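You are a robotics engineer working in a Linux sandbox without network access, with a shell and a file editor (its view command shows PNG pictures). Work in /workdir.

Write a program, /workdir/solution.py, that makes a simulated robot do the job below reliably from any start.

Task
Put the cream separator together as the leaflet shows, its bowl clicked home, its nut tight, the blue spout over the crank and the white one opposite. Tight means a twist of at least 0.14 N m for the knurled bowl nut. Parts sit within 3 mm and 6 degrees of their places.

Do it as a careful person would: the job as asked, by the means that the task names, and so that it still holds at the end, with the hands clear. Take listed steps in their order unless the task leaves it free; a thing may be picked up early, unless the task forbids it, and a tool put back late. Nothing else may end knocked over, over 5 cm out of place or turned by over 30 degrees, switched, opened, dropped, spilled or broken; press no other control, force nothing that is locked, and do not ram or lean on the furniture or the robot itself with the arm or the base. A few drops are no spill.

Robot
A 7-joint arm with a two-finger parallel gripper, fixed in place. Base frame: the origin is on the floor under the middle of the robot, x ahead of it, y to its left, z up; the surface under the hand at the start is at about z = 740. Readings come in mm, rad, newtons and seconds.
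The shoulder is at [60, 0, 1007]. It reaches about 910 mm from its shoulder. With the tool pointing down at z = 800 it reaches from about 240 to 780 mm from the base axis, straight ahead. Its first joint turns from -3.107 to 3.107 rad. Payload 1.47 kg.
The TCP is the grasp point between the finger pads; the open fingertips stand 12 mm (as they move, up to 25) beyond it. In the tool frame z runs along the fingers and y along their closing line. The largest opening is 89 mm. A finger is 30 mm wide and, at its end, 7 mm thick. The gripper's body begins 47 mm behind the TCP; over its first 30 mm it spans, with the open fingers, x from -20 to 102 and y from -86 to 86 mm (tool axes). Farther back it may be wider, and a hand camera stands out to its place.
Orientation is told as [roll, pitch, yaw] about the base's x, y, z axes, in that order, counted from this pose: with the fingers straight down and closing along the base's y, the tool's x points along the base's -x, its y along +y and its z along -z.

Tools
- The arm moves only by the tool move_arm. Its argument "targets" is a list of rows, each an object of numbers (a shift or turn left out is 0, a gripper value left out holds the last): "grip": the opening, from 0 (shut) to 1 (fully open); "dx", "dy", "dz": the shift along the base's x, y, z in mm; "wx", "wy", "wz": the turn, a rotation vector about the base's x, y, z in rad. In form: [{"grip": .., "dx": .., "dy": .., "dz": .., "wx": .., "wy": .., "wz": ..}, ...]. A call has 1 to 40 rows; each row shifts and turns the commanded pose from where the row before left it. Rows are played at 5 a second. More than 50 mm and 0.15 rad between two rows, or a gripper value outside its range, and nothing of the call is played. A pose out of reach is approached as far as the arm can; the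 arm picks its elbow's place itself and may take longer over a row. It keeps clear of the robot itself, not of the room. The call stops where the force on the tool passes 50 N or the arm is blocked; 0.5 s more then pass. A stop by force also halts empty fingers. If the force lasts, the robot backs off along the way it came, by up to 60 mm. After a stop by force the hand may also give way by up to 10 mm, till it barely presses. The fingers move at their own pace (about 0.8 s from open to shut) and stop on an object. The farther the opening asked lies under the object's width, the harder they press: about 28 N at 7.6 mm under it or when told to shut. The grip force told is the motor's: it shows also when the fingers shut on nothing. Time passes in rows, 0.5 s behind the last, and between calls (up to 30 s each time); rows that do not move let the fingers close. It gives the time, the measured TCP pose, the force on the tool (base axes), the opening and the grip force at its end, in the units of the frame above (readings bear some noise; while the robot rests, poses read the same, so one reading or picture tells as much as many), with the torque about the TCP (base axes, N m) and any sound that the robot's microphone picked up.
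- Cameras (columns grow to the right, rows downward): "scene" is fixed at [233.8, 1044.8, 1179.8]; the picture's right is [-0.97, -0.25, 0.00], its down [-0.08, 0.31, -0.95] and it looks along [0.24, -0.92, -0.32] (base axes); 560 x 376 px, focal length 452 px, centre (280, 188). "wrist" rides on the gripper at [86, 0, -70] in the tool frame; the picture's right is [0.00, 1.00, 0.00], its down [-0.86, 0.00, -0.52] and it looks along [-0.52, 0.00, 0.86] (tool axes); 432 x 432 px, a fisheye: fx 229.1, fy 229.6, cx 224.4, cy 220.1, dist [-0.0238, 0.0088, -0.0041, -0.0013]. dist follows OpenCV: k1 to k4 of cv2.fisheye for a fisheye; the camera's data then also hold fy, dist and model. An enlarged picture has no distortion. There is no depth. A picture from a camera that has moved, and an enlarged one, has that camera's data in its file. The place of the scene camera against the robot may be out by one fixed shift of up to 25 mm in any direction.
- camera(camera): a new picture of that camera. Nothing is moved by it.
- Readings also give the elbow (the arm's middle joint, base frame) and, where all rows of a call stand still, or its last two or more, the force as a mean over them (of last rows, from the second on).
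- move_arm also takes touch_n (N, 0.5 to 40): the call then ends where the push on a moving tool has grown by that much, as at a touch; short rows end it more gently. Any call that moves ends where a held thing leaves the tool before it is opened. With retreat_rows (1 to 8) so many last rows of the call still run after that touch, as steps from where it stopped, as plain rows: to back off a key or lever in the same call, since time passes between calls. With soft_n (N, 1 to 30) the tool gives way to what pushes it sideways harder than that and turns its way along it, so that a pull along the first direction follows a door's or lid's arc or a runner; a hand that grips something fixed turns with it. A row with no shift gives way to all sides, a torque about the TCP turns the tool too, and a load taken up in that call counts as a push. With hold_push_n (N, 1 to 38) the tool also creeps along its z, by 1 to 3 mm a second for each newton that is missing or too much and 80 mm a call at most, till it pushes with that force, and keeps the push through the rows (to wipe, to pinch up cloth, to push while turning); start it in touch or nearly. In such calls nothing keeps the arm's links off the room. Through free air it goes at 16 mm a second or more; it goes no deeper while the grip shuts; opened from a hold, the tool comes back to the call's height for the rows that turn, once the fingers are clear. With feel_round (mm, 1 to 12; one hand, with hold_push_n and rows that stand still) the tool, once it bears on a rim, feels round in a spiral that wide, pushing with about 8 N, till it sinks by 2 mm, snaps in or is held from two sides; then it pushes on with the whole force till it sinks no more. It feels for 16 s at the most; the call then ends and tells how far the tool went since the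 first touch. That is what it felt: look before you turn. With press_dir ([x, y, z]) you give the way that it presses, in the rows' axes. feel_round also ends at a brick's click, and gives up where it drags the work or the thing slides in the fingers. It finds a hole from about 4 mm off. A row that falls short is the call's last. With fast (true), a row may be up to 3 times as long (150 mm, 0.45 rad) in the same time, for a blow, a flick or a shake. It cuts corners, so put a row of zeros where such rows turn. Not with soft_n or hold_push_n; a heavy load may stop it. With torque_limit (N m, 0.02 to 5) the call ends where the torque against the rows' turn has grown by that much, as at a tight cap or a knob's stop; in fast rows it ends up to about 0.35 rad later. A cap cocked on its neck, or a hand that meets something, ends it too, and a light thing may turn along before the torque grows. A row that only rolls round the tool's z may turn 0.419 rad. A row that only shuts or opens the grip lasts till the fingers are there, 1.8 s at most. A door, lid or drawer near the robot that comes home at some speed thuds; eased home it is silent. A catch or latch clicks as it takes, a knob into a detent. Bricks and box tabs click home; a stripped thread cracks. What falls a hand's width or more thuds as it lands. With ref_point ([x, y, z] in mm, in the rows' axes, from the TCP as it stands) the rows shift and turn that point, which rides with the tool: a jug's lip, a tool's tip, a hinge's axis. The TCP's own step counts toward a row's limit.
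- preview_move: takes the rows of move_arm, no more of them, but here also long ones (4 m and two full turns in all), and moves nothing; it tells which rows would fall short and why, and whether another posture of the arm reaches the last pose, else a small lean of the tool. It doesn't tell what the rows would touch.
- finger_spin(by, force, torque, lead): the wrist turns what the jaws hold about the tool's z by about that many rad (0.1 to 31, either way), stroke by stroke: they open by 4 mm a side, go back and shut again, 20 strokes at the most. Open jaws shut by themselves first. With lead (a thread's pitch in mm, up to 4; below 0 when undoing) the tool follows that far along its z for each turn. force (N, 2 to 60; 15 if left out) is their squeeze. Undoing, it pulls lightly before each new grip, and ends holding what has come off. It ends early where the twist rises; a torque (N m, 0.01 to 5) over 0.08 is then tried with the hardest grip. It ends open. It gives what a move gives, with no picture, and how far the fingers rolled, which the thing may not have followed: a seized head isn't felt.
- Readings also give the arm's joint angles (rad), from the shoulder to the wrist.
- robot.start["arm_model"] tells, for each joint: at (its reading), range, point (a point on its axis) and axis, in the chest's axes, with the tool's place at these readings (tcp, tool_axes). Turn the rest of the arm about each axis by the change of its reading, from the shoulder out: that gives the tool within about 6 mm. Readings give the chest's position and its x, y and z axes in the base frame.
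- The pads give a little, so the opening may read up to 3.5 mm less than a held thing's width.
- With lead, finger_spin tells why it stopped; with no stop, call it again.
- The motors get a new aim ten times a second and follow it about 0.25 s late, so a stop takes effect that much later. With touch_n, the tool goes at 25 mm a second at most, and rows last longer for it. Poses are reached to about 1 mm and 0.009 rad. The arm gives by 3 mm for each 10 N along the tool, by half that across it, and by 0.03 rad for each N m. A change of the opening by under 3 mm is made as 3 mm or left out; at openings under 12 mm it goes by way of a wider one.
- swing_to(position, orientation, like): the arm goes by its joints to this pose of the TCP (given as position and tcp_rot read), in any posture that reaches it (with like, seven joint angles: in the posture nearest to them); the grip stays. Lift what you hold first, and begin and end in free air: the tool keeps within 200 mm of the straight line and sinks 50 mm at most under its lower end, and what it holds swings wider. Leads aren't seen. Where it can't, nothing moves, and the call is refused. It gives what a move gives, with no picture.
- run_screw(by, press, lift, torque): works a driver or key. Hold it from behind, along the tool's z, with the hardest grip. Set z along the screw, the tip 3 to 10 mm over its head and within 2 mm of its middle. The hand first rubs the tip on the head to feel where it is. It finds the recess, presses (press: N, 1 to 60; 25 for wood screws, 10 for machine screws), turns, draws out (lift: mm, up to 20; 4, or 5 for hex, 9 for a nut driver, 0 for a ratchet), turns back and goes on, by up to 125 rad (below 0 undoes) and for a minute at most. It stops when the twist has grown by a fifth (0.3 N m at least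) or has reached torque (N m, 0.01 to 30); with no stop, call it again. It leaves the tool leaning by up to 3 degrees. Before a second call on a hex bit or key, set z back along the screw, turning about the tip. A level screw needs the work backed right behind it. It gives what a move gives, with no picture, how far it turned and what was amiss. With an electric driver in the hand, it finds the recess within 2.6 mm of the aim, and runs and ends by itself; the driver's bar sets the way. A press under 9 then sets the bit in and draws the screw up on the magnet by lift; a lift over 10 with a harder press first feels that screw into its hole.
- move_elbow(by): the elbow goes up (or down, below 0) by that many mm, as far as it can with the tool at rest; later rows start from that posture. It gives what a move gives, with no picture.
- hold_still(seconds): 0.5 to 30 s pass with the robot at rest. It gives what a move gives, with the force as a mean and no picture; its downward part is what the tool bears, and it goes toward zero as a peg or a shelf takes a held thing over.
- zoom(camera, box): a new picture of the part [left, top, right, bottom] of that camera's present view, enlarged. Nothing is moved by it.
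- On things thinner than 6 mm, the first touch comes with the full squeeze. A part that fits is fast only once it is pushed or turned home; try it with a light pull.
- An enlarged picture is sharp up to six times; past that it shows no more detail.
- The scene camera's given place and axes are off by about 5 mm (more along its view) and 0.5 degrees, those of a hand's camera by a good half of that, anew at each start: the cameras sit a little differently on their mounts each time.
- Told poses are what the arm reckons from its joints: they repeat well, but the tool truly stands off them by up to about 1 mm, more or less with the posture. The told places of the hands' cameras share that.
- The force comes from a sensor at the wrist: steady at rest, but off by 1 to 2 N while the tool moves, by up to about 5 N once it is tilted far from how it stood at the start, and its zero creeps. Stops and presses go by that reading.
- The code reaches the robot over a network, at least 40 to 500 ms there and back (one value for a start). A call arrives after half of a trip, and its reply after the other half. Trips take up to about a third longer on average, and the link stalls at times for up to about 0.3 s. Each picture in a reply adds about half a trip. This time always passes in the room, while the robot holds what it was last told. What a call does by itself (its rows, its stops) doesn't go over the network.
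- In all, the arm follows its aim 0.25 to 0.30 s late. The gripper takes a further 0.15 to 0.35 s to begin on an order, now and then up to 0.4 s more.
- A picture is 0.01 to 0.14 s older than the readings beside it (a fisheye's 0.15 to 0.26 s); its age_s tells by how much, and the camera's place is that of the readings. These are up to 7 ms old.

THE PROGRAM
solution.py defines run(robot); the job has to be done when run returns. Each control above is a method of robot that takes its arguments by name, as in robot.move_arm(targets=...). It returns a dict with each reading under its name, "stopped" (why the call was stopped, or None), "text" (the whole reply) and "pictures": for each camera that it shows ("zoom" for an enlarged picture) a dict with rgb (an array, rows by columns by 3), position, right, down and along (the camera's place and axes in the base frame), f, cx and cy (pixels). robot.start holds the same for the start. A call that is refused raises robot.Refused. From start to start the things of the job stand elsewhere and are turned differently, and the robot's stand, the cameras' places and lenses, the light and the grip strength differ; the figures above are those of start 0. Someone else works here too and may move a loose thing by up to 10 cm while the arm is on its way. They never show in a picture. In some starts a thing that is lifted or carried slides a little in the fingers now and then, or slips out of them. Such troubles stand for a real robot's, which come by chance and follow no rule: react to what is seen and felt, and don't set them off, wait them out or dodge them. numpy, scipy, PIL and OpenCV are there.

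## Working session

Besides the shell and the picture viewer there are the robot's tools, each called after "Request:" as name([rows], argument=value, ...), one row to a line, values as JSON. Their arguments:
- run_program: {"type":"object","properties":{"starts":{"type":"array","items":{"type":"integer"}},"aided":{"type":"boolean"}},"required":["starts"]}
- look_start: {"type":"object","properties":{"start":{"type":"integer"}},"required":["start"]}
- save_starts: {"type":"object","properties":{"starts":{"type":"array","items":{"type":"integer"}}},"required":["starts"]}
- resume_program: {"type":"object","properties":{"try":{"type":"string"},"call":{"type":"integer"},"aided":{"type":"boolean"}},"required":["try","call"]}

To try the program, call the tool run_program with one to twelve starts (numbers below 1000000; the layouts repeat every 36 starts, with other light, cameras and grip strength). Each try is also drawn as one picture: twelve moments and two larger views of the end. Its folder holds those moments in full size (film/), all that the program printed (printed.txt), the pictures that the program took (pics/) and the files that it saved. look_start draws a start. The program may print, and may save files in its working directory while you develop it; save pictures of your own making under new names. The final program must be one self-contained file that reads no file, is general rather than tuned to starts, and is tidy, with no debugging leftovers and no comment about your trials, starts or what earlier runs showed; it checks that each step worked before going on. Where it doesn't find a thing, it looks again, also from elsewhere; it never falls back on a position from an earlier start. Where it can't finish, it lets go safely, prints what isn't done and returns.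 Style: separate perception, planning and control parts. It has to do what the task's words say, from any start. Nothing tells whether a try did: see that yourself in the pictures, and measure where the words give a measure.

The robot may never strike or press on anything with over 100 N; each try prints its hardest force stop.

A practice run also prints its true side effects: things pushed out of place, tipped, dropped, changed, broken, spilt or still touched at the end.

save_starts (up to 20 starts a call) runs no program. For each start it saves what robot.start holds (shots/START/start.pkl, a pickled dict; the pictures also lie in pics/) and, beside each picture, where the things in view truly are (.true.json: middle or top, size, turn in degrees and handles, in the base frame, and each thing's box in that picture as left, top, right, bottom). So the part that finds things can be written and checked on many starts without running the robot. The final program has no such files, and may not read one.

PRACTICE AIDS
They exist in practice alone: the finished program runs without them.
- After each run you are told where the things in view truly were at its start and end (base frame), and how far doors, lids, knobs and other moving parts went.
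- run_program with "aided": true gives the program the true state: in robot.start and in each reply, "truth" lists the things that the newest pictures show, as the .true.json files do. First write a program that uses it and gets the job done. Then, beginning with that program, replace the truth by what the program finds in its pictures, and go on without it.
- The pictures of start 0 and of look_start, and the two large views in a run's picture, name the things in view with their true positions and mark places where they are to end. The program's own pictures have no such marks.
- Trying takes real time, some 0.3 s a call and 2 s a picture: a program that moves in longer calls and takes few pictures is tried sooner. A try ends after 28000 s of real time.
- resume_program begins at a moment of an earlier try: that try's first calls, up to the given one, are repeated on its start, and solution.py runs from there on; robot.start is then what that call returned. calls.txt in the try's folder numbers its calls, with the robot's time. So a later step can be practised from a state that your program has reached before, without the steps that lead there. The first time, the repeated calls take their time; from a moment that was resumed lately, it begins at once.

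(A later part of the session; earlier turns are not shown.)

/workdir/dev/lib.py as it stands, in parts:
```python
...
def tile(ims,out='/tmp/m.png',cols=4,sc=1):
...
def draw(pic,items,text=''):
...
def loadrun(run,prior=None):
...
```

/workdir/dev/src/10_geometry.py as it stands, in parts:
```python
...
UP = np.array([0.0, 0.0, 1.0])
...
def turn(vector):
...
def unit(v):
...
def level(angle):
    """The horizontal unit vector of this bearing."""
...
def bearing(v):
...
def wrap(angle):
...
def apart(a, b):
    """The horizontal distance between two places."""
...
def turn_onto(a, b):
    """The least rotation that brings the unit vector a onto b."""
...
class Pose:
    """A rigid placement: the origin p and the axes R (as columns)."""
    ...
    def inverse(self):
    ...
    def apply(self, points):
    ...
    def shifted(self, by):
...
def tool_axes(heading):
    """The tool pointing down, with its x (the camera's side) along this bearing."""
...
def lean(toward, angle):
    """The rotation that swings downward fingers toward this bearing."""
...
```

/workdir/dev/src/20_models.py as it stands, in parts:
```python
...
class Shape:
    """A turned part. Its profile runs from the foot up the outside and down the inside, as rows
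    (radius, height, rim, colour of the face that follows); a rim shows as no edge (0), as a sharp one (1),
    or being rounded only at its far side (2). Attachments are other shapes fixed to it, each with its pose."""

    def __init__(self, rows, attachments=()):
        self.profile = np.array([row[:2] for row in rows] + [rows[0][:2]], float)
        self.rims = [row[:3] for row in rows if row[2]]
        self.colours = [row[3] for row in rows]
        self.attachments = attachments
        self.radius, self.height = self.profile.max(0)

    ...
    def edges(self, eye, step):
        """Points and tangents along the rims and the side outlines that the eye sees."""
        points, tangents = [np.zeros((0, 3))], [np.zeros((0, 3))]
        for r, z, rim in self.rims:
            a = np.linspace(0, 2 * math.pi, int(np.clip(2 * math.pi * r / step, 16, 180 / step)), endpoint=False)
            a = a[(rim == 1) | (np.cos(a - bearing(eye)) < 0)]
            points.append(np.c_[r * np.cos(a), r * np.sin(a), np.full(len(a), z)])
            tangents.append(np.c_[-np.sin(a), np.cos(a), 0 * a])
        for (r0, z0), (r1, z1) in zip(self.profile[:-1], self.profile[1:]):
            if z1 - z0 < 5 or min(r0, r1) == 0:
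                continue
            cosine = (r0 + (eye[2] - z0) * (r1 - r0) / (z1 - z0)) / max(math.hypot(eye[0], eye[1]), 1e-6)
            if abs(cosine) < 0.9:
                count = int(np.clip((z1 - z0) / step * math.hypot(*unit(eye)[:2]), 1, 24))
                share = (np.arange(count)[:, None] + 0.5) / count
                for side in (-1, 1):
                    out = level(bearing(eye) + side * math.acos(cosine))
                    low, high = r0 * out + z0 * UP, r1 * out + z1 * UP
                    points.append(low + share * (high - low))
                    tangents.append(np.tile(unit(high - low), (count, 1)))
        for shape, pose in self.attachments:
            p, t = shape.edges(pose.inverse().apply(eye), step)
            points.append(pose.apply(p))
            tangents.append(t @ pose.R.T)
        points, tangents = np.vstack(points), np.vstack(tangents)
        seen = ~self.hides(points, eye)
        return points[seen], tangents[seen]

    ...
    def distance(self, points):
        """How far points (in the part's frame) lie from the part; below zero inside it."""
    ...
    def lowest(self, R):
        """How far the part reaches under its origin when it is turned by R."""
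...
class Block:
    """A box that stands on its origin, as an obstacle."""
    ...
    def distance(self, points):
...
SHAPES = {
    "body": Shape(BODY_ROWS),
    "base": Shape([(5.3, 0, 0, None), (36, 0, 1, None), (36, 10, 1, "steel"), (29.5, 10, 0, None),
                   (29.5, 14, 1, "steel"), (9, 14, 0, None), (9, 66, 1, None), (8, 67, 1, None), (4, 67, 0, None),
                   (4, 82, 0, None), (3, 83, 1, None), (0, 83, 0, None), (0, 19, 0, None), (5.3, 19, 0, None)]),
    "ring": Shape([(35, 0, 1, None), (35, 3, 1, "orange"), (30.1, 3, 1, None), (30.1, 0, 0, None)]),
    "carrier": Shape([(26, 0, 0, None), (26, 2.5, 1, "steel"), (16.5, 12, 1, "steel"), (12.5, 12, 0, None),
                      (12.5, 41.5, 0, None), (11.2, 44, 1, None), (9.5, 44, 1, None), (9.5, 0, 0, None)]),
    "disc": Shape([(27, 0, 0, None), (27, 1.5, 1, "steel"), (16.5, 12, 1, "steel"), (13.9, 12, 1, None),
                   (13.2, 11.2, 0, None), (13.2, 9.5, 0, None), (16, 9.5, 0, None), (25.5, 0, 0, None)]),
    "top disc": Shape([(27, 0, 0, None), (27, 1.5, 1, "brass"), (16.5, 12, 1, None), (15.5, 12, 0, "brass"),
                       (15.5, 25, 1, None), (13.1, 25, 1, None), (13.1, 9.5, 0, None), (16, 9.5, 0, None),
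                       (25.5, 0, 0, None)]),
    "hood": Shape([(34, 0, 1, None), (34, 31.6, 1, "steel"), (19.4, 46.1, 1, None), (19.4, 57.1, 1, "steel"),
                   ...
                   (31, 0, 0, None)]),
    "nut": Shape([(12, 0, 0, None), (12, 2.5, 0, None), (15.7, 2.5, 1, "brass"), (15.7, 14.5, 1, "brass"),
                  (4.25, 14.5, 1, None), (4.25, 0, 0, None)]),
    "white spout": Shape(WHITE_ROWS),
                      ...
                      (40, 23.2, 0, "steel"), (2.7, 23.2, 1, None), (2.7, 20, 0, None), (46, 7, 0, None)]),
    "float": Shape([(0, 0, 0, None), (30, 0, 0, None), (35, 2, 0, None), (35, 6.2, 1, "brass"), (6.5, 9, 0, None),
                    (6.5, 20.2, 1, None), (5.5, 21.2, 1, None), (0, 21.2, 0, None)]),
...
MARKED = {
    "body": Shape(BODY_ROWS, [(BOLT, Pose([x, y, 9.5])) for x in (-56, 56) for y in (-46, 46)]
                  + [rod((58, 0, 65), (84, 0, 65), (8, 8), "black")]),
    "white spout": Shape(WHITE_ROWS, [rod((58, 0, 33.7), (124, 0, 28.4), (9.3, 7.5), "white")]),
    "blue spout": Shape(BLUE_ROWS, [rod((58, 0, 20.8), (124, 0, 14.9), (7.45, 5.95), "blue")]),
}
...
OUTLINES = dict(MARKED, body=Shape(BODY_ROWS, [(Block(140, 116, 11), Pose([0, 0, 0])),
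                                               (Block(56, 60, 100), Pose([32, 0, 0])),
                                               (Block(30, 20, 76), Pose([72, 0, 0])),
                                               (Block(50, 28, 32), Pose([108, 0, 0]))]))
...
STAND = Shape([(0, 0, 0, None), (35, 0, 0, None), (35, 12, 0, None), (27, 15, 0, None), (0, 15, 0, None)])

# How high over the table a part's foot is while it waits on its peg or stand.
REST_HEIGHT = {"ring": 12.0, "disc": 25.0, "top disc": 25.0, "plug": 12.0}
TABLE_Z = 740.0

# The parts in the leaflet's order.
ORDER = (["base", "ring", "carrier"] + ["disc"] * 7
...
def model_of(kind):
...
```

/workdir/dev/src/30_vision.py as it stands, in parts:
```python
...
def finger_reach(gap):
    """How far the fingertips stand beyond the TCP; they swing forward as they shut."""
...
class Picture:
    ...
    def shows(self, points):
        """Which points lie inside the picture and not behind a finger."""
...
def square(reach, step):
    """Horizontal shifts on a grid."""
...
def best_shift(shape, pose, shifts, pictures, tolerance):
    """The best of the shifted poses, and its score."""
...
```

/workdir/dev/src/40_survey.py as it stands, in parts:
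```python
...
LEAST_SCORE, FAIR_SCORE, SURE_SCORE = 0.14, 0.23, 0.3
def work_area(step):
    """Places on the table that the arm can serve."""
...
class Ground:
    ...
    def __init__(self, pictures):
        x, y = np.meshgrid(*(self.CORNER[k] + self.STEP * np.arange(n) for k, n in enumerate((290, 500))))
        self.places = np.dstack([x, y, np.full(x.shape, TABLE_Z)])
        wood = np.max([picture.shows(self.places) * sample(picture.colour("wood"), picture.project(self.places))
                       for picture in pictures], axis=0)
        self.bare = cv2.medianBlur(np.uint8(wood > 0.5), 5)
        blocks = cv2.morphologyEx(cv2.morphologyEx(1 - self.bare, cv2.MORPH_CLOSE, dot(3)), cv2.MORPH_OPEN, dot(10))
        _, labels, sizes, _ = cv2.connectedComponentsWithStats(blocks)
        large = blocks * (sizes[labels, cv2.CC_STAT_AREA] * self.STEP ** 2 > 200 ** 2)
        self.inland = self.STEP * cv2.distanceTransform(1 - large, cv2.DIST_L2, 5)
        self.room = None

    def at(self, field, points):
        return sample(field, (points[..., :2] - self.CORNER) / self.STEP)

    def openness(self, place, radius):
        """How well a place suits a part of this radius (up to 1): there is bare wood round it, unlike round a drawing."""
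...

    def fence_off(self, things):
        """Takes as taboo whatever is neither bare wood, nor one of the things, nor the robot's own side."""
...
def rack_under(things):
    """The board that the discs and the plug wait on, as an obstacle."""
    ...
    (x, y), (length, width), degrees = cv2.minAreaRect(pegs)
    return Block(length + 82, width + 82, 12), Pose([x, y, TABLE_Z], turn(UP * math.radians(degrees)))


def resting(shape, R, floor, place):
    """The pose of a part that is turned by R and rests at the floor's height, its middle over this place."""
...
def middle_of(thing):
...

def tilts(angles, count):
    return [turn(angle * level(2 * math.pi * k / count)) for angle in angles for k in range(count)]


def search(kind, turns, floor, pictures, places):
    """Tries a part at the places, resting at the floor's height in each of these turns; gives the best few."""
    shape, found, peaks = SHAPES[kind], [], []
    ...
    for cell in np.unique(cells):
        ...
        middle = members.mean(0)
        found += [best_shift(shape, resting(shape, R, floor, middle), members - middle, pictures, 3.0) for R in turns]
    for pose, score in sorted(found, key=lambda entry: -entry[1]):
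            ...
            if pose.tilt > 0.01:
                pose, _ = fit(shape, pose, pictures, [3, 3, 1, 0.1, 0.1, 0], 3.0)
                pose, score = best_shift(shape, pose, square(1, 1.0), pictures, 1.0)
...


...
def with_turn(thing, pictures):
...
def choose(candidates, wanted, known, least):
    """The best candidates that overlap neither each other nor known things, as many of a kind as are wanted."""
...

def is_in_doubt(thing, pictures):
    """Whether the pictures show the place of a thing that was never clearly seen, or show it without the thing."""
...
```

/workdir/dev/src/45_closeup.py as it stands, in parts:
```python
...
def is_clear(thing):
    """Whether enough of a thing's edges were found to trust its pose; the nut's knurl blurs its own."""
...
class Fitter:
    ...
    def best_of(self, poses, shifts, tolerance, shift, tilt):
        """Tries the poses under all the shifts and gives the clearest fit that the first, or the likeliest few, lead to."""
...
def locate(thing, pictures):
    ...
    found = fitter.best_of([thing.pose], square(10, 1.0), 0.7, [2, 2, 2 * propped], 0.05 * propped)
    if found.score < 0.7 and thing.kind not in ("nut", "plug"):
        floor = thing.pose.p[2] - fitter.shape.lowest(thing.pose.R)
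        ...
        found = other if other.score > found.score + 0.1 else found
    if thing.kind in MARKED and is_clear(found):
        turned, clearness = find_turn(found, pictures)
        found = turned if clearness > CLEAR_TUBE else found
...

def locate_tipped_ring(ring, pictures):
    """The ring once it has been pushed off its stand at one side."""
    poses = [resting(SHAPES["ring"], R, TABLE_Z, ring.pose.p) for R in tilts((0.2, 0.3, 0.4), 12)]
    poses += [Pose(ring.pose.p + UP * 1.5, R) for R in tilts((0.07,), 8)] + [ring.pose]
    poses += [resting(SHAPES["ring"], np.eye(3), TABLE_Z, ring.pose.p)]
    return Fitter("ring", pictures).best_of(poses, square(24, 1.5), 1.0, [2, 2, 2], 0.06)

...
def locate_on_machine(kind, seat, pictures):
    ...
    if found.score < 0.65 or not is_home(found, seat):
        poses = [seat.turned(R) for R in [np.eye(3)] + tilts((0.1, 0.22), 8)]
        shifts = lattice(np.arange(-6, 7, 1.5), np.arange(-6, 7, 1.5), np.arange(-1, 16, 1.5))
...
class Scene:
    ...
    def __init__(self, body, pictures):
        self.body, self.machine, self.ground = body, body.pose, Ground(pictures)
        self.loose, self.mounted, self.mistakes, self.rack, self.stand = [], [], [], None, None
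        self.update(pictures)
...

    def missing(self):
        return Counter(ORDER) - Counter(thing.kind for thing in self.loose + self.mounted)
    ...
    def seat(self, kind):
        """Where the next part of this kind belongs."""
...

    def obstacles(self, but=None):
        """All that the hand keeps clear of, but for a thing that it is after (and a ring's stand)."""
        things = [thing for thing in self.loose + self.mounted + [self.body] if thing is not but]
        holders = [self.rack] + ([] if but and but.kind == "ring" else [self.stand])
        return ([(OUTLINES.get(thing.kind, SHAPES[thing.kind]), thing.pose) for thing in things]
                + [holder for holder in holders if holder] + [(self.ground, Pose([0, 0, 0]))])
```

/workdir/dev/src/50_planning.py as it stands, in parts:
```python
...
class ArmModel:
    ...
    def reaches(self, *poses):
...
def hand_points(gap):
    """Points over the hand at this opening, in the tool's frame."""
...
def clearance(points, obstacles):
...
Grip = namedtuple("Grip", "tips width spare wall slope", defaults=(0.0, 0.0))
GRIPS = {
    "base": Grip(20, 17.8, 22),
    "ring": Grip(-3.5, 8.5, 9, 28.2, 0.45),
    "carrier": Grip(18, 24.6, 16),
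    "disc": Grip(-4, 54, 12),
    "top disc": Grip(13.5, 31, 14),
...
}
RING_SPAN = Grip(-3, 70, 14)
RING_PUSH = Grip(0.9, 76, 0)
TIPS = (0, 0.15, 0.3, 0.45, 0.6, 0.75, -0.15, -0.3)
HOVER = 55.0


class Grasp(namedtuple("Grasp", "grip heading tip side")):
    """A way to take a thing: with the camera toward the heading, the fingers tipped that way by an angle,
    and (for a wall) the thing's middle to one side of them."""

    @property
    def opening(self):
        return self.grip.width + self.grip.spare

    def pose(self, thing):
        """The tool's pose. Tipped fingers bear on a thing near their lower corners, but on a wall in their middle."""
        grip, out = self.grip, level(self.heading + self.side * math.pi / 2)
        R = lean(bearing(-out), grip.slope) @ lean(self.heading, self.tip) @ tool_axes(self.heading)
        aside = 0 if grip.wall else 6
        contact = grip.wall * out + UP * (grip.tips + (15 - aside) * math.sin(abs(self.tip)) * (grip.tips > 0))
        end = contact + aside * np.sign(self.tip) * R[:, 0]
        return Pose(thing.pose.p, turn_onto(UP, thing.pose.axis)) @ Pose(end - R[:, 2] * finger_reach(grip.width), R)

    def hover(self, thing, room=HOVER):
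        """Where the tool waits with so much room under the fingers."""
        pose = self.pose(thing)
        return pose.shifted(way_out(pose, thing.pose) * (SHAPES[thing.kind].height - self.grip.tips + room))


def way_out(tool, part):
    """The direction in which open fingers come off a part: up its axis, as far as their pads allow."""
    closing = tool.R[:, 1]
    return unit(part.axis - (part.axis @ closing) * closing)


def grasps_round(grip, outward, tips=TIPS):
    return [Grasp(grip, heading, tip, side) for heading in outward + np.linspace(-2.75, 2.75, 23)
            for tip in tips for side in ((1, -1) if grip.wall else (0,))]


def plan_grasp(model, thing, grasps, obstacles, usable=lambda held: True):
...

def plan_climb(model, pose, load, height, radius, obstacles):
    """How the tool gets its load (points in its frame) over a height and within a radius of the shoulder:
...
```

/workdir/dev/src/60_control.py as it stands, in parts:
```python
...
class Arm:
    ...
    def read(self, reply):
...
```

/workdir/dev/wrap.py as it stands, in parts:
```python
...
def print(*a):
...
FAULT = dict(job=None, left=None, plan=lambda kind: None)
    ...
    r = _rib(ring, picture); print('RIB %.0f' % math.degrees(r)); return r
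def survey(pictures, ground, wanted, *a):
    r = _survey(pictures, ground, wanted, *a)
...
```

Request:
run_program(starts=[0,2,3])

```text
start 0: the program ran to its end; ended at 801 s after 436 calls; force stops 0; side effects: sep chamber was dropped, not set down; sep skim was dropped, not set down; sep nut was dropped, not set down; sep hood was dropped, not set down; sep bowl was dropped, not set down; sep tank was dropped, not set down; picture: runs/045_start0/film.png
truly, at the start (base frame, mm): bowl ring middle [382.0, 241.0, 753.0], turned -85.0 degrees; disc carrier middle [695.0, 445.0, 762.0], turned 166.0 degrees; separator disc middle [489.0, 449.0, 771.0], turned -92.0 degrees; separator disc middle [487.0, 379.0, 771.0], turned -92.0 degrees; separator disc middle [484.0, 309.0, 771.0], turned -92.0 degrees; separator disc middle [481.0, 239.0, 771.0], turned -92.0 degrees; separator disc middle [573.0, 446.0, 771.0], turned -92.0 degrees; separator disc middle [570.0, 376.0, 771.0], turned -92.0 degrees; separator disc middle [568.0, 306.0, 771.0], turned -92.0 degrees; top disc middle [565.0, 236.0, 777.0], turned -92.0 degrees; bowl hood middle [363.0, 513.0, 768.0], turned -34.0 degrees; skim milk spout middle [480.0, -233.0, 764.0], turned 102.0 degrees; cream spout middle [425.0, -469.0, 756.0], turned 175.0 degrees; float chamber middle [663.0, -139.0, 763.0], turned -8.0 degrees; milk float middle [378.0, 12.0, 750.0], turned 79.0 degrees; milk tank middle [714.0, -445.0, 784.0], turned 153.0 degrees
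truly, at the end (base frame, mm): disc carrier middle [626.0, 393.0, 769.0], turned 159.0 degrees; separator disc middle [493.0, 449.0, 772.0], turned -48.0 degrees; separator disc middle [530.0, 2.0, 891.0], turned -138.0 degrees; separator disc middle [530.0, 2.0, 896.0], turned -159.0 degrees; separator disc middle [529.0, 416.0, 758.0], turned -84.0 degrees; separator disc middle [570.0, 374.0, 771.0], turned -95.0 degrees; separator disc middle [530.0, 2.0, 893.0], turned -130.0 degrees; top disc middle [530.0, 3.0, 906.0], turned -151.0 degrees; bowl hood middle [529.0, 1.0, 909.0], turned -56.0 degrees; skim milk spout middle [530.0, 37.0, 899.0], turned -91.0 degrees; cream spout middle [461.0, -497.0, 756.0], turned 141.0 degrees; float chamber middle [537.0, -295.0, 763.0], turned 47.0 degrees; milk float middle [629.0, -141.0, 750.0], turned -113.0 degrees; milk tank middle [514.0, -325.0, 806.0], turned 90.0 degrees; tap plug middle [363.0, -162.0, 749.0], turned 147.0 degrees; bowl bottom middle [530.0, 0.0, 906.0], turned 8.0 degrees
! INJECTED base [530.0, 0.5, 1045.9]
! SLID ring d [-0.54 -0.6  -1.54] w [ 2.79  1.14 -0.52] share 0.97 world [381.13 254.88 811.05] tilt 14.1 yaw 0.6
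! INJECTED ring [530.6, -38.5, 1021.6]
! INJECTED carrier [630.1, 401.3, 945.7]
! INJECTED disc [529.8, 0.8, 1018.4]
! INJECTED disc [527.4, 407.6, 937.9]
! INJECTED disc [487.1, 450.7, 937.8]
! INJECTED disc [570.3, 374.2, 937.3]
! INJECTED disc [530.3, 0.8, 1018.1]
! INJECTED disc [529.2, 0.2, 1018.8]
! INJECTED disc [529.8, 0.1, 1019.2]
! INJECTED top disc [529.7, 0.3, 1038.0]
! INJECTED hood [530.5, 0.9, 1031.7]
! INJECTED nut [634.4, 234.6, 946.2]
! INJECTED white spout [578.5, 22.2, 1063.5]
! INJECTED blue spout [506.1, -500.5, 923.0]
! INJECTED chamber [530.2, -39.6, 1052.8]
! INJECTED float [530.0, 0.6, 1037.0]
! INJECTED tank [530.7, -74.8, 1083.7]
! INJECTED plug [530.1, 0.0, 1109.9]

start 2: the program ran to its end; ended at 720 s after 453 calls; force stops 0; side effects: sep bowl was dropped, not set down; sep skim was dropped, not set down; sep tap was dropped, not set down; sep hood was dropped, not set down; picture: runs/045_start2/film.png
truly, at the start (base frame, mm): bowl ring middle [431.0, 266.0, 753.0], turned -93.0 degrees; disc carrier middle [492.0, 16.0, 768.0], turned -153.0 degrees; separator disc middle [613.0, 433.0, 771.0], turned -99.0 degrees; separator disc middle [602.0, 363.0, 771.0], turned -99.0 degrees; separator disc middle [592.0, 294.0, 771.0], turned -99.0 degrees; separator disc middle [581.0, 225.0, 771.0], turned -99.0 degrees; separator disc middle [696.0, 420.0, 771.0], turned -99.0 degrees; separator disc middle [685.0, 351.0, 771.0], turned -99.0 degrees; separator disc middle [675.0, 281.0, 771.0], turned -99.0 degrees; top disc middle [664.0, 212.0, 777.0], turned -99.0 degrees; bowl hood middle [408.0, 376.0, 768.0], turned 5.0 degrees; skim milk spout middle [455.0, -177.0, 764.0], turned 26.0 degrees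; cream spout middle [475.0, -456.0, 756.0], turned -74.0 degrees; float chamber middle [661.0, -197.0, 763.0], turned -172.0 degrees; milk float middle [715.0, 37.0, 750.0], turned 169.0 degrees; milk tank middle [690.0, -409.0, 784.0], turned 152.0 degrees
truly, at the end (base frame, mm): 
! INJECTED base [580.4, -0.2, 1045.8]
! SLID ring d [-0.18 -0.82 -1.03] w [ 3.64 -0.87 -1.15] share 0.89 world [416.41 267.34 810.37] tilt 13.0 yaw 1.5
! INJECTED ring [449.2, 267.7, 952.1]
! INJECTED carrier [480.8, 15.4, 928.7]
! INJECTED disc [580.4, -0.3, 1018.3]
! INJECTED disc [602.7, 363.7, 905.7]
! INJECTED disc [591.9, 293.9, 937.8]
! INJECTED disc [580.5, -0.1, 1018.9]
! INJECTED disc [686.6, 353.1, 907.7]
! INJECTED disc [580.3, 0.6, 1018.9]
! INJECTED disc [579.1, -0.4, 1018.6]
! INJECTED top disc [580.8, -0.2, 1038.5]
! INJECTED hood [579.7, -0.4, 1031.3]
! INJECTED nut [579.6, -0.6, 1032.1]
! SLID white spout d [ 0.55 -2.17 -1.4 ] w [ 0.1  -0.49  0.01] share 0.78 world [ 488.23 -163.69  801.5 ] tilt 0.6 yaw -154.0
! INJECTED white spout [546.2, -40.6, 1062.8]
! SLID blue spout d [ 1.9  -1.93  0.17] w [ 0.15 -0.08  0.01] share 0.87 world [ 467.37 -424.14  799.16] tilt 0.3 yaw -74.5
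! INJECTED blue spout [625.7, 26.9, 1047.0]
! INJECTED chamber [580.3, 40.8, 1052.4]
! INJECTED tank [623.5, -445.3, 911.6]
! INJECTED plug [580.0, -0.5, 1110.2]

start 3: the program ran to its end; ended at 780 s after 461 calls; force stops 0; side effects: sep hood was dropped, not set down; sep skim was dropped, not set down; sep tap was dropped, not set down; sep chamber was dropped, not set down; sep bowl was dropped, not set down; sep tank was dropped, not set down; picture: runs/045_start3/film.png
truly, at the start (base frame, mm): bowl ring middle [497.0, 127.0, 753.0], turned -79.0 degrees; disc carrier middle [766.0, 314.0, 762.0], turned 119.0 degrees; separator disc middle [603.0, 345.0, 771.0], turned -90.0 degrees; separator disc middle [603.0, 275.0, 771.0], turned -90.0 degrees; separator disc middle [603.0, 205.0, 771.0], turned -90.0 degrees; separator disc middle [603.0, 135.0, 771.0], turned -90.0 degrees; separator disc middle [687.0, 345.0, 771.0], turned -90.0 degrees; separator disc middle [687.0, 275.0, 771.0], turned -90.0 degrees; separator disc middle [687.0, 205.0, 771.0], turned -90.0 degrees; top disc middle [687.0, 135.0, 777.0], turned -90.0 degrees; bowl hood middle [457.0, 337.0, 768.0], turned 180.0 degrees; skim milk spout middle [494.0, -168.0, 764.0], turned -79.0 degrees; cream spout middle [459.0, -516.0, 756.0], turned -96.0 degrees; float chamber middle [750.0, -261.0, 763.0], turned 3.0 degrees; milk float middle [797.0, -10.0, 750.0], turned -3.0 degrees; milk tank middle [650.0, -490.0, 784.0], turned -163.0 degrees
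truly, at the end (base frame, mm): disc carrier middle [777.0, 298.0, 762.0], turned 122.0 degrees; separator disc middle [659.0, 308.0, 758.0], turned 93.0 degrees; top disc middle [689.0, 128.0, 777.0], turned -106.0 degrees; bowl hood middle [631.0, -100.0, 909.0], turned 128.0 degrees; skim milk spout middle [630.0, -69.0, 885.0], turned -89.0 degrees; cream spout middle [428.0, 117.0, 760.0], turned -179.0 degrees; float chamber middle [420.0, -456.0, 763.0], turned -70.0 degrees; milk float middle [820.0, -93.0, 752.0], turned 179.0 degrees; milk tank middle [530.0, -404.0, 784.0], turned -163.0 degrees; tap plug middle [854.0, -527.0, 749.0], turned -104.0 degrees; bowl bottom middle [630.0, -100.0, 906.0], turned 102.0 degrees; knurled bowl nut middle [630.0, -100.0, 950.0], turned -81.0 degrees; separator crank middle [631.0, -192.0, 774.0], turned to -2.7 degrees (shut 0.0, open 360.0); ring holder middle [497.0, 127.0, 747.0], turned -79.0 degrees
truly, parts that move: separator crank turns from 0 (shut) to 360 (open) degrees: -2.7 at the start, -2.7 to -2.7 on the way, -2.7 at the end
! INJECTED base [629.9, -100.1, 1045.7]
! INJECTED ring [622.2, -139.1, 1021.9]
! INJECTED carrier [765.1, 313.9, 903.4]
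! INJECTED disc [630.3, -100.5, 1018.2]
! INJECTED disc [629.5, -100.4, 1018.7]
! INJECTED disc [688.9, 346.6, 908.0]
! INJECTED disc [630.5, -99.9, 1017.8]
! INJECTED disc [629.4, -100.3, 1017.7]
! INJECTED disc [630.2, -100.3, 1018.4]
! INJECTED disc [629.4, -100.0, 1018.5]
! INJECTED top disc [686.9, 134.6, 954.0]
! INJECTED hood [629.8, -100.8, 1031.8]
! INJECTED nut [632.0, -100.3, 1031.0]
! INJECTED white spout [582.6, -77.0, 1065.1]
! INJECTED blue spout [585.2, -128.9, 1047.3]
! INJECTED chamber [622.7, -141.2, 1052.9]
! INJECTED float [629.1, -100.2, 1039.6]
! INJECTED tank [495.8, -440.4, 999.6]
! INJECTED plug [628.4, -100.1, 1112.9]
```

```bash
cd /workdir
python3 - <<'EOF'
exec(open('/workdir/dev/lib.py').read())
ims=[]
for r in ('045_start0','045_start2','045_start3'):
    rig,pics=loadrun(r)
    sel=[p for p in pics if p.tag.startswith('after')]
    keep={'045_start0':[0,1,2,4,5,12,14,15,17,18],'045_start2':[1,2,4,5,7,14,16,17],'045_start3':[1,2,5,10,14,17]}[r]
    ims+=[draw(sel[i],[],r[-1]+' '+sel[i].tag) for i in keep if i<len(sel)]
tile(ims,'/tmp/m.png',6,0.62)
EOF
```

```text
(no output)
```

View /tmp/m.png

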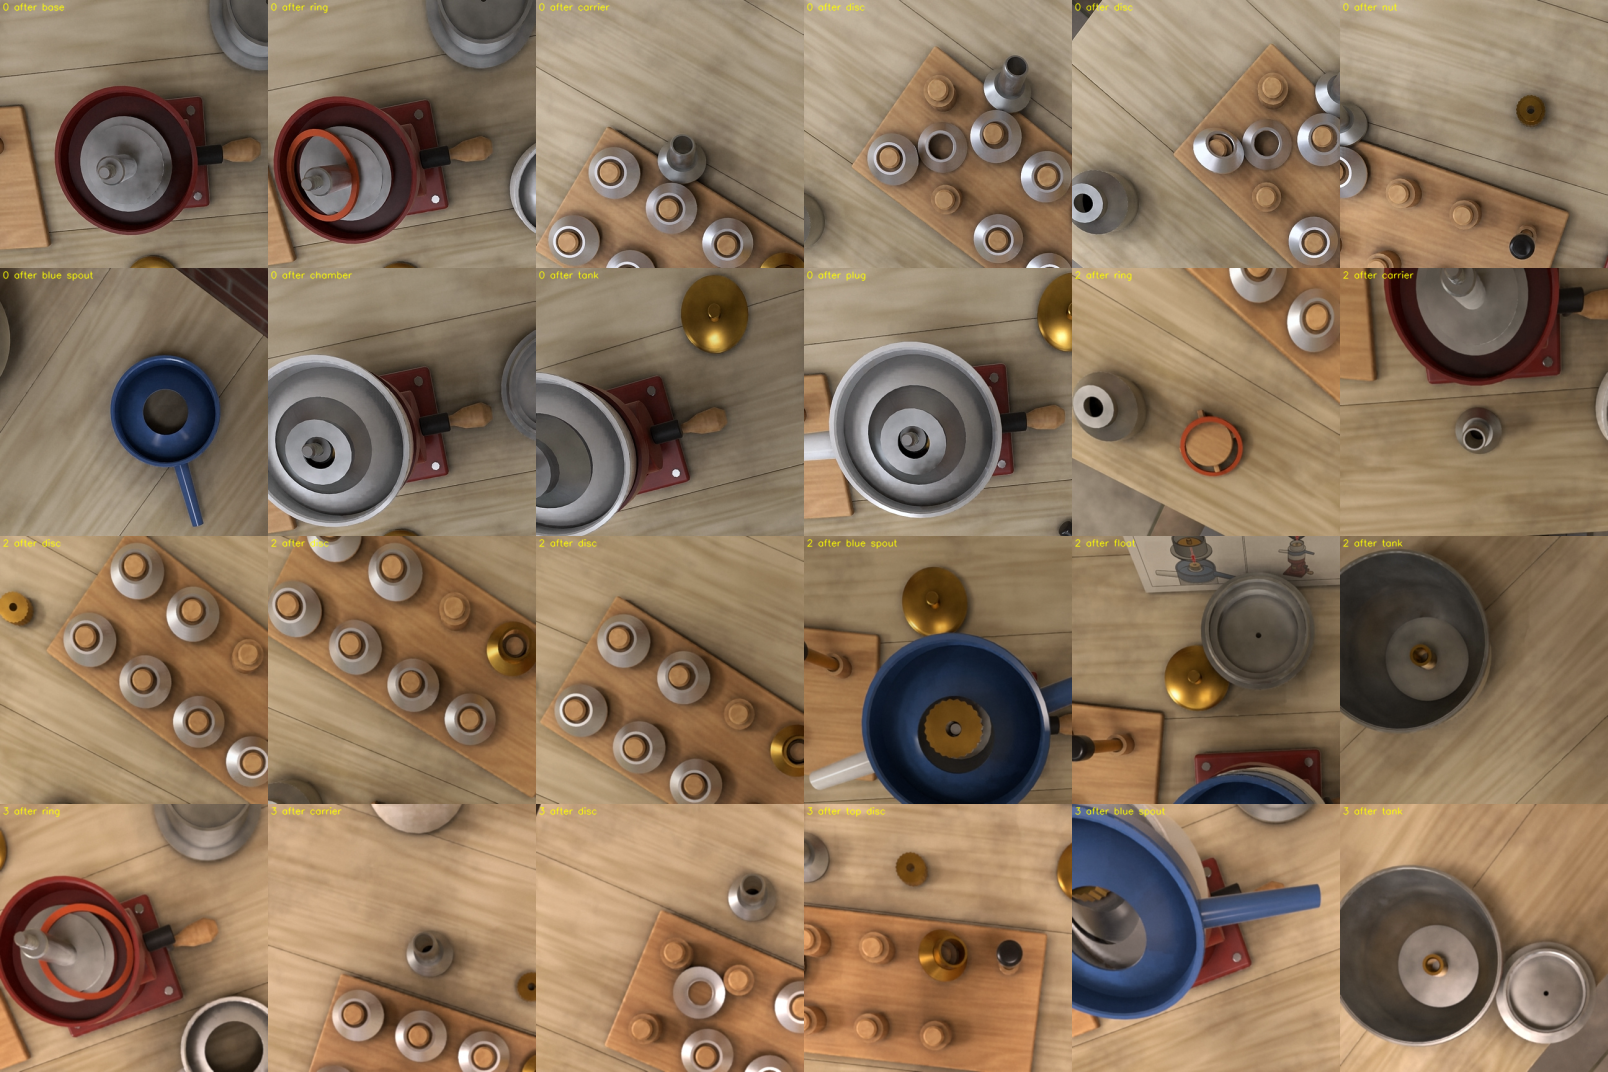

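```bash
cd /workdir && python3 - <<'EOF'
def sub(path, a, b):
    s=open(path).read(); assert s.count(a)==1,(path,a,s.count(a))
    open(path,'w').write(s.replace(a,b))
M='dev/src/20_models.py'
sub(M,'''a rim shows as no edge (0), as a sharp one (1),
    or being rounded only at its far side (2). Attachments are other shapes fixed to it, each with its pose."""''',
'''a rim shows as no edge (0), as a sharp one (1),
    only at its far side (2) or only from below (3). Attachments are other shapes fixed to it, each with its pose."""''')
sub(M,'''a = a[(rim == 1) | (np.cos(a - bearing(eye)) < 0)]''','''a = a[(rim == 1) | (rim == 2) & (np.cos(a - bearing(eye)) < 0) | (rim == 3) & (eye[2] < z)]''')
sub(M,'''"carrier": Shape([(26, 0, 0, None),''','''"carrier": Shape([(26, 0, 3, None),''')
sub(M,'''    "disc": Shape([(27, 0, 0, None), (27, 1.5, 1, "steel"), (16.5, 12, 1, "steel"), (13.9, 12, 1, None),
                   (13.2, 11.2, 0, None), (13.2, 9.5, 0, None), (16, 9.5, 0, None), (25.5, 0, 0, None)]),
    "top disc": Shape([(27, 0, 0, None), (27, 1.5, 1, "brass"), (16.5, 12, 1, None), (15.5, 12, 0, "brass"),
                       (15.5, 25, 1, None), (13.1, 25, 1, None), (13.1, 9.5, 0, None), (16, 9.5, 0, None),
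                       (25.5, 0, 0, None)]),''','''    "disc": Shape([(27, 0, 3, None), (27, 1.5, 1, "steel"), (16.5, 12, 1, "steel"), (13.9, 12, 1, None),
                   (13.2, 11.2, 0, None), (13.2, 9.5, 3, None), (16, 9.5, 0, "steel"), (25.5, 0, 0, None)]),
    "top disc": Shape([(27, 0, 3, None), (27, 1.5, 1, "brass"), (16.5, 12, 1, None), (15.5, 12, 0, "brass"),
                       (15.5, 25, 1, None), (13.1, 25, 1, None), (13.1, 9.5, 3, None), (16, 9.5, 0, "brass"),
                       (25.5, 0, 0, None)]),''')
sub(M,'''"nut": Shape([(12, 0, 0, None), (12, 2.5, 0, None), (15.7, 2.5, 1, "brass"), (15.7, 14.5, 1, "brass"),
                  (4.25, 14.5, 1, None), (4.25, 0, 0, None)]),''','''"nut": Shape([(12, 0, 3, None), (12, 2.5, 0, None), (15.7, 2.5, 1, "brass"), (15.7, 14.5, 1, "brass"),
                  (4.25, 14.5, 1, None), (4.25, 0, 3, "brass")]),''')
sub(M,'''"float": Shape([(0, 0, 0, None), (30, 0, 0, None), (35, 2, 0, None),''','''"float": Shape([(0, 0, 0, "brass"), (30, 0, 0, None), (35, 2, 3, None),''')
sub(M,'''
# How high over the table a part's foot is while it waits on its peg or stand.
REST_HEIGHT = {"ring": 12.0, "disc": 25.0, "top disc": 25.0, "plug": 12.0}
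TABLE_Z = 740.0
''','''PEG = Shape([(0, 0, 0, None), (15, 0, 0, None), (15, 35, 0, None), (10, 41, 0, None), (0, 41, 0, None)])

# How high over the table a part's foot is while it waits on its peg or stand.
REST_HEIGHT = {"ring": 12.0, "disc": 25.0, "top disc": 25.0, "plug": 12.0}
RACK_HEIGHT = 12.0
TABLE_Z = 740.0

# The tilts at which a part comes to rest when it has fallen over.
FALLEN_TILTS = {"base": [1.99], "carrier": [1.88], "disc": [math.pi], "top disc": [2.0, math.pi], "hood": [1.57],
                "nut": [1.57, math.pi], "float": [2.65], "plug": [1.51]}
''')
EOF
python3 - <<'EOF'
exec(open('/workdir/dev/lib.py').read())
for k in ('base','carrier','disc','top disc','hood','nut','float','plug'):
    P=SHAPES[k].profile; P=np.vstack([P,P*[-1,1]]); h=cv2.convexHull(np.float32(P))[:,0]
    out=[]
    for a,b in zip(h,np.roll(h,-1,0)):
        d=b-a; n=np.array([d[1],-d[0]]); n/=np.linalg.norm(n)
        if n[0]>=-1e-6 and np.linalg.norm(d)>8: out.append((round(math.acos(-n[1]),2),round(float(np.linalg.norm(d)))))
    print(k,out)
EOF
```

```text
base [(1.99, 79), (0.0, 72), (1.57, 10)]
carrier [(1.9, 41), (3.14, 22), (0.0, 52)]
disc [(2.36, 15), (3.14, 33), (0.0, 54)]
top disc [(2.03, 26), (3.14, 31), (0.0, 54)]
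hood [(2.09, 29), (3.14, 39), (0.0, 68), (1.57, 32)]
nut [(3.14, 31), (0.0, 24), (1.57, 12)]
float [(2.67, 33), (3.14, 11), (0.0, 60)]
plug [(3.14, 14), (0.0, 9), (1.51, 87), (1.57, 12)]
```

```bash
cd /workdir && python3 - <<'EOF'
def sub(path, a, b):
    s=open(path).read(); assert s.count(a)==1,(path,a,s.count(a))
    open(path,'w').write(s.replace(a,b))
def between(path, a, b, new):
    s=open(path).read(); i=s.index(a); j=s.index(b,i) if b else len(s)
    open(path,'w').write(s[:i]+new+s[j:])
M='dev/src/20_models.py'
sub(M,'''{"base": [1.99], "carrier": [1.88], "disc": [math.pi], "top disc": [2.0, math.pi], "hood": [1.57],
                "nut": [1.57, math.pi], "float": [2.65], "plug": [1.51]}''','''{"base": [1.99], "carrier": [1.9], "disc": [math.pi], "top disc": [2.03, math.pi],
                "hood": [1.57, math.pi], "nut": [1.57, math.pi], "float": [2.67], "plug": [1.51]}''')
S='dev/src/40_survey.py'
sub(S,'''        self.room = None

''','''        self.room = self.rack = None

''')
sub(S,'''    def openness(self, place, radius):''','''    def over_rack(self, places):
        """Which places lie over the rack's board."""
        if self.rack is None:
            return np.zeros(len(places), bool)
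        board, pose = self.rack
        return np.all(np.abs(pose.inverse().apply(places)[:, :2]) < board.half[:2], axis=1)

    def openness(self, place, radius):''')
sub(S,'Block(length + 82, width + 82, 12)','Block(length + 82, width + 82, RACK_HEIGHT)')
sub(S,'''def tilts(angles, count):
    return [turn(angle * level(2 * math.pi * k / count)) for angle in angles for k in range(count)]
''','''def floor_under(thing):
    return thing.pose.p[2] - SHAPES[thing.kind].lowest(thing.pose.R)


def is_fallen(pose):
    return pose.tilt > 0.9


def tilts(angles, count):
    """Turns that tilt an upright part by each of the angles, in so many directions."""
    return [turn(angle * level(2 * math.pi * k / count))
            for angle in angles for k in range(1 if angle in (0, math.pi) else count)]
''')
sub(S,'''def search(kind, turns, floor, pictures, places):
    """Tries a part at the places, resting at the floor's height in each of these turns; gives the best few."""''','''def search(kind, turns, pictures, places):
    """Tries a part resting on each of the places in each of these turns; gives the best few."""''')
sub(S,'''        found += [best_shift(shape, resting(shape, R, floor, middle), members - middle, pictures, 3.0) for R in turns]''',
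'''        found += [best_shift(shape, resting(shape, R, middle[2], middle), members - middle, pictures, 3.0) for R in turns]''')
sub(S,'[3, 3, 1, 0.1, 0.1, 0]','[3, 3, 2, 0.1, 0.1, 0]')
between(S,'def survey(','def is_in_doubt','''def survey(pictures, ground, wanted, known=(), mistakes=(), astray=False):
    """Finds the wanted things (a count for each kind) in the pictures, beside those that are known. Till it is
    clearly seen, a part is looked for as it waits, then leaning on something, and if it is astray also fallen over.
    A find counts for less where a close look has proved one like it to be a mistake."""
    def finds(kind, turns, spots):
        for thing in search(kind, turns, pictures, spots):
            doubts = sum(other.kind == kind and apart(other.pose.p, thing.pose.p) < 15 for other in mistakes)
            weight = 0.7 ** doubts * ground.openness(middle_of(thing), SHAPES[kind].radius)
            yield thing._replace(score=thing.score * weight)

    places, known, candidates = work_area(5.0), list(known), []
    places = places[np.any([picture.shows(places) for picture in pictures], axis=0)]
    for kind in wanted:
        candidates += finds(kind, tilts([0], 1), places + UP * REST_HEIGHT.get(kind, 0))
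    places = places[ground.at(ground.inland, places) > 20]
    places = np.vstack([places, places[ground.over_rack(places)] + UP * RACK_HEIGHT])
    for fallen in (False, True)[:1 + astray]:
        sure = choose(candidates, wanted, known, SURE_SCORE)
        for thing in sure + known:
            places = places[np.linalg.norm((places - middle_of(thing))[:, :2], axis=1) > SHAPES[thing.kind].radius + 10]
        for kind in wanted - Counter([thing.kind for thing in sure]):
            if fallen and kind in FALLEN_TILTS:
                candidates += finds(kind, tilts(FALLEN_TILTS[kind], max(16, int(SHAPES[kind].height / 2.2))), places)
            elif not fallen and kind != "body" and (astray or kind not in REST_HEIGHT):
                candidates += finds(kind, tilts([0, 0.32], 10), places)
    return [with_turn(thing, pictures) for thing in choose(candidates, wanted, known, LEAST_SCORE)]


''')
C='dev/src/45_closeup.py'
between(C,'    if found.score < 0.7 and thing.kind not in','    if thing.kind in MARKED and is_clear(found):\n        turned','''    if found.score < 0.7 and (thing.kind != "nut" or not is_clear(found)):
        plain = thing.pose.R if is_fallen(thing.pose) else turn_onto(thing.pose.axis, UP) @ thing.pose.R
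        poses = [resting(fitter.shape, R @ plain, floor_under(thing), middle_of(thing))
                 for R in tilts((0, 0.1, 0.22, 0.36), 10)]
        sight = middle_of(thing) - pictures[0].camera.p
        shifts = np.vstack([square(12, 1.5) + rise * sight / sight[2] for rise in (-7, 0, 7)])
        other = fitter.best_of(poses, shifts, 1.0, [2, 2, 2], 0.06)
        found = other if other.score > found.score + 0.1 else found
''')
sub(C,'''    poses += [resting(SHAPES["ring"], np.eye(3), TABLE_Z, ring.pose.p)]
''','')
sub(C,'for R in tilts((0.2, 0.3, 0.4), 12)]','for R in tilts((0, 0.2, 0.3, 0.4), 12)]')
sub(C,'for R in [np.eye(3)] + tilts((0.1, 0.22), 8)]','for R in tilts((0, 0.1, 0.22), 8)]')
between(C,'        self.loose, self.mounted, self.mistakes','    def missing(self):','''        self.loose, self.mounted, self.mistakes, self.pegs, self.stand = [], [], [], [], None
        self.update(pictures)
        self.ground.fence_off(self.loose + [body])

    def update(self, pictures, astray=False):
        """Drops the parts that new pictures leave in doubt, and looks in them for all that are missing."""
        self.loose = [thing for thing in self.loose if not is_in_doubt(thing, pictures)]
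        self.loose += survey(pictures, self.ground, self.missing(), self.loose + [self.body], self.mistakes, astray)
        self.note_holders()

    def is_waiting(self, thing):
        """Whether a part sits level on its peg, in its socket or on its stand."""
        height = thing.pose.p[2] - TABLE_Z - REST_HEIGHT.get(thing.kind, math.inf)
        astray = thing.kind == "ring" and self.ground.over_rack(thing.pose.p[None])[0]
        return abs(height) < 3.5 and thing.pose.tilt < 0.15 and not astray

    def note_holders(self):
        """Places the rack and the ring's stand by the parts that wait on them."""
        waiting = [thing for thing in self.loose if self.is_waiting(thing)]
        pegs = [thing for thing in waiting if thing.kind != "ring"]
        if len(pegs) >= max(7, len(self.pegs)):
            self.pegs, self.ground.rack = [Pose([*thing.pose.p[:2], TABLE_Z]) for thing in pegs], rack_under(pegs)
        for thing in waiting:
            if thing.kind == "ring":
                self.stand = Pose([*thing.pose.p[:2], TABLE_Z])

''')
between(C,'    def obstacles(self',None,'''    def obstacles(self, but=None):
        """All that the hand keeps clear of, but for a thing that it is after and the peg that this sits on."""
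        things = [thing for thing in self.loose + self.mounted + [self.body] if thing is not but]
        return ([(OUTLINES.get(thing.kind, SHAPES[thing.kind]), thing.pose) for thing in things]
                + [(PEG, peg) for peg in self.pegs if not but or apart(peg.p, but.pose.p) > 12]
                + [holder for holder in (self.ground.rack, self.stand and (STAND, self.stand)) if holder]
                + [(self.ground, Pose([0, 0, 0]))])
''')

P='dev/src/50_planning.py'
between(P,'RING_SPAN = ','def plan_climb','''RING_SPAN = Grip(-3, 70, 14)
RING_PUSH = Grip(0.9, 76, 0)

# The same for a thin part that lies flat, and for the waist of one that has fallen over.
FLAT_GRIPS = {"disc": Grip(0, 54, 6), "ring": Grip(0, 8.5, 9, 30.5)}
WAISTS = {"base": Grip(45, 17.8, 22), "carrier": Grip(28, 24.6, 16), "disc": Grip(0.7, 54, 12),
          "top disc": Grip(0.7, 54, 12), "hood": Grip(16, 67.8, 16), "nut": Grip(8.5, 31.4, 14),
          "float": Grip(4, 70, 14), "plug": Grip(94, 21.6, 18)}
TIPS = (0, 0.15, 0.3, 0.45, 0.6, 0.75, -0.15, -0.3)
HOVER = 55.0


class Grasp(namedtuple("Grasp", "grip heading tip side")):
    """A way to take a thing: with the camera toward the heading, the fingers tipped that way by an angle,
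    and (for a wall) the thing's middle to one side of them."""

    @property
    def opening(self):
        return self.grip.width + self.grip.spare

    @property
    def cost(self):
        return 12 * abs(self.tip) + 3 * (self.tip != 0)

    def pose(self, thing):
        """The tool's pose. Tipped fingers bear on a thing near their lower corners, but on a wall in their middle."""
        grip, out = self.grip, level(self.heading + self.side * math.pi / 2)
        R = lean(bearing(-out), grip.slope) @ lean(self.heading, self.tip) @ tool_axes(self.heading)
        aside = 0 if grip.wall else 6
        contact = grip.wall * out + UP * (grip.tips + (15 - aside) * math.sin(abs(self.tip)) * (grip.tips > 0))
        end = contact + aside * np.sign(self.tip) * R[:, 0]
        return Pose(thing.pose.p, turn_onto(UP, thing.pose.axis)) @ Pose(end - R[:, 2] * finger_reach(grip.width), R)

    def hover(self, thing, room=HOVER):
        """Where the tool waits with so much room under the fingers."""
        pose, shape = self.pose(thing), SHAPES[thing.kind]
        over = shape.radius + 10 if is_fallen(thing.pose) else shape.height - self.grip.tips
        return pose.shifted(way_out(pose, thing.pose) * (over + room))

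    def sweep(self, thing):
        """Points over the open hand on its last way down."""
        pose = self.pose(thing)
        points = pose.apply(hand_points(self.opening))
        return np.vstack([points + way_out(pose, thing.pose) * rise for rise in (0, 25, 55)])


class FlatGrasp(Grasp):
    """Upright fingers whose tips stand on what the thing lies on."""

    cost = 15.0

    def pose(self, thing):
        return super().pose(thing._replace(pose=Pose([*thing.pose.p[:2], floor_under(thing)])))

    def sweep(self, thing):
        return np.maximum(super().sweep(thing), [-math.inf, -math.inf, floor_under(thing) + 6])


class FallenGrasp(Grasp):
    """Fingers that close level on a fallen thing's waist. The farther they are tipped, the farther they can right it."""

    @property
    def cost(self):
        return -20 * self.tip

    def pose(self, thing):
        R = lean(self.heading, self.tip) @ tool_axes(self.heading)
        waist = thing.pose.apply([0, 0, self.grip.tips])
        return Pose(waist + R @ [9 * np.sign(self.tip), 0, 5 - finger_reach(self.grip.width)], R)


def way_out(tool, part):
    """The direction in which open fingers come off a part: up its axis, as far as their pads allow."""
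    closing, up = tool.R[:, 1], UP if is_fallen(part) else part.axis
    return unit(up - (up @ closing) * closing)


def grasps_round(grip, outward, tips=TIPS, style=Grasp):
    return [style(grip, heading, tip, side) for heading in outward + np.linspace(-2.75, 2.75, 23)
            for tip in tips for side in ((1, -1) if grip.wall else (0,))]


def grasps_for(model, thing):
    """The grasps that come into question for a thing as it lies."""
    kind, tilt, outward = thing.kind, thing.pose.tilt, model.outward(thing.pose.p)
    if is_fallen(thing.pose):
        tips = [tip for tip in (0, 0.3, 0.6, 0.75, 0.9, 1.0, 1.08) if tip < tilt - 0.55]
        if tilt > 2.95:
            return grasps_round(WAISTS[kind], outward, tips, FallenGrasp)
        foot = bearing(-thing.pose.axis)
        return [FallenGrasp(WAISTS[kind], foot, tip, 0) for tip in tips] + [FallenGrasp(WAISTS[kind], foot + math.pi, 0, 0)]
    if kind == "ring":
        high = bearing(-thing.pose.axis)
        grasps = [Grasp(GRIPS[kind], high - side * math.pi / 2, 0, side) for side in (-1, 1) if tilt > 0.15]
    else:
        grasps = grasps_round(GRIPS[kind], outward)
    if kind in FLAT_GRIPS and floor_under(thing) < TABLE_Z + RACK_HEIGHT + 3:
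        grasps += grasps_round(FLAT_GRIPS[kind], outward, [0], FlatGrasp)
    return grasps


def plan_grasp(model, thing, grasps, obstacles, usable=lambda grasp, held: True):
    """The grasp with most room for the hand and least cost, among those that the arm reaches and that
    usable (given the part in the tool's frame) accepts; or None."""
    outward = model.outward(thing.pose.p)
    near = [(solid, pose) for solid, pose in obstacles if solid.distance(pose.inverse().apply([thing.pose.p]))[0] < 260]
    near += [(shape, thing.pose @ at) for shape, at in model_of(thing.kind).attachments]
    options = []
    for grasp in grasps:
        points = grasp.sweep(thing)
        room = min(clearance(points, near), 40)
        worth = min(room, 8) + 0.25 * min(room, 30) - grasp.cost - abs(wrap(grasp.heading - outward))
        if points[:, 2].min() > TABLE_Z and room > -1:
            options.append((worth, grasp))
    for _, grasp in sorted(options, key=lambda entry: -entry[0]):
        pose = grasp.pose(thing)
        if model.reaches(pose, grasp.hover(thing)) and usable(grasp, thing._replace(pose=pose.inverse() @ thing.pose)):
            return grasp
    return None


HEADINGS = (0, 0.8, -0.8, 1.6, -1.6, 2.4, -2.4)


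def mounted_pose(model, held, seat):
    """The pose of a held part on its seat, turned as suits the arm unless it has a tube (which the camera has to see);
    None where the arm cannot bring it there."""
    if held.kind in MARKED:
        poses = [seat] if held.pose.R[0, 0] > 0.3 else []
    else:
        turns = [tool_axes(model.outward(seat.p) + heading) @ held.pose.R for heading in HEADINGS]
        poses = [Pose(seat.p, turn_onto(R[:, 2], UP) @ R) for R in turns if R[2, 2] > 0.5]
    for pose in poses:
        tool = pose @ held.pose.inverse()
        if model.reaches(tool, tool.shifted(UP * 130)):
            return pose
    return None


def plan_set_down(model, held, gap, spot):
    """The pose in which a held part is set down on a spot: as nearly upright (the plug: lying) as the hand can."""
    shape, wanted, options = SHAPES[held.kind], FALLEN_TILTS["plug"][0] * (held.kind == "plug"), []
    bulk = hand_points(gap)[hand_points(gap)[:, 2] < finger_reach(gap) - 30]
    for heading in model.outward(spot) + np.array(HEADINGS):
        turns = [lean(heading, tip) @ tool_axes(heading) @ held.pose.R for tip in np.arange(-1.0, 1.01, 0.04)]
        turns += [turn_onto(R[:, 2], UP) @ R for R in turns if R[2, 2] > 0.85][:1]
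        options += [resting(shape, R, TABLE_Z, spot) for R in turns]
    for pose in sorted(options, key=lambda pose: round(abs(pose.tilt - wanted), 2)):
        tool = pose @ held.pose.inverse()
        if tool.apply(bulk)[:, 2].min() > TABLE_Z + 4 and model.reaches(tool, tool.shifted(UP * 80)):
            return pose
    return None


''')
EOF
grep -n "upright_in_hand\|can_mount\|mounted_pose\|\.stand\b\|\.rack\b" dev/src/*.py dev/wrap.py dev/t_plan.py dev/t_survey.py
```

```text
dev/src/40_survey.py:47:        self.room = self.rack = None
dev/src/40_survey.py:54:        if self.rack is None:
dev/src/40_survey.py:56:        board, pose = self.rack
dev/src/45_closeup.py:144:        self.loose, self.mounted, self.mistakes, self.pegs, self.stand = [], [], [], [], None
dev/src/45_closeup.py:165:            self.pegs, self.ground.rack = [Pose([*thing.pose.p[:2], TABLE_Z]) for thing in pegs], rack_under(pegs)
dev/src/45_closeup.py:168:                self.stand = Pose([*thing.pose.p[:2], TABLE_Z])
dev/src/45_closeup.py:198:                + [holder for holder in (self.ground.rack, self.stand and (STAND, self.stand)) if holder]
dev/src/50_planning.py:209:def mounted_pose(model, held, seat):
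dev/src/70_handling.py:147:        thing, _ = self.hover_over(thing, grasps, lambda held: can_mount(self.model, held, seat))
dev/src/70_handling.py:189:        target = mounted_pose(self.model, self.held, seat)
dev/src/70_handling.py:218:        target = upright_in_hand(self.model, self.held, spot)
dev/src/80_job.py:149:        flat = upright_in_hand(self.model, hand.held, seat.p)
dev/t_plan.py:14:        else: g=plan_grasp(model,th,grasps_round(GRIPS[kind],out),obs,lambda held:can_mount(model,held,seat))
dev/t_plan.py:19:            scene.forget(th); held=th._replace(pose=pose.inverse()@th.pose); tgt=mounted_pose(model,held,seat)
```

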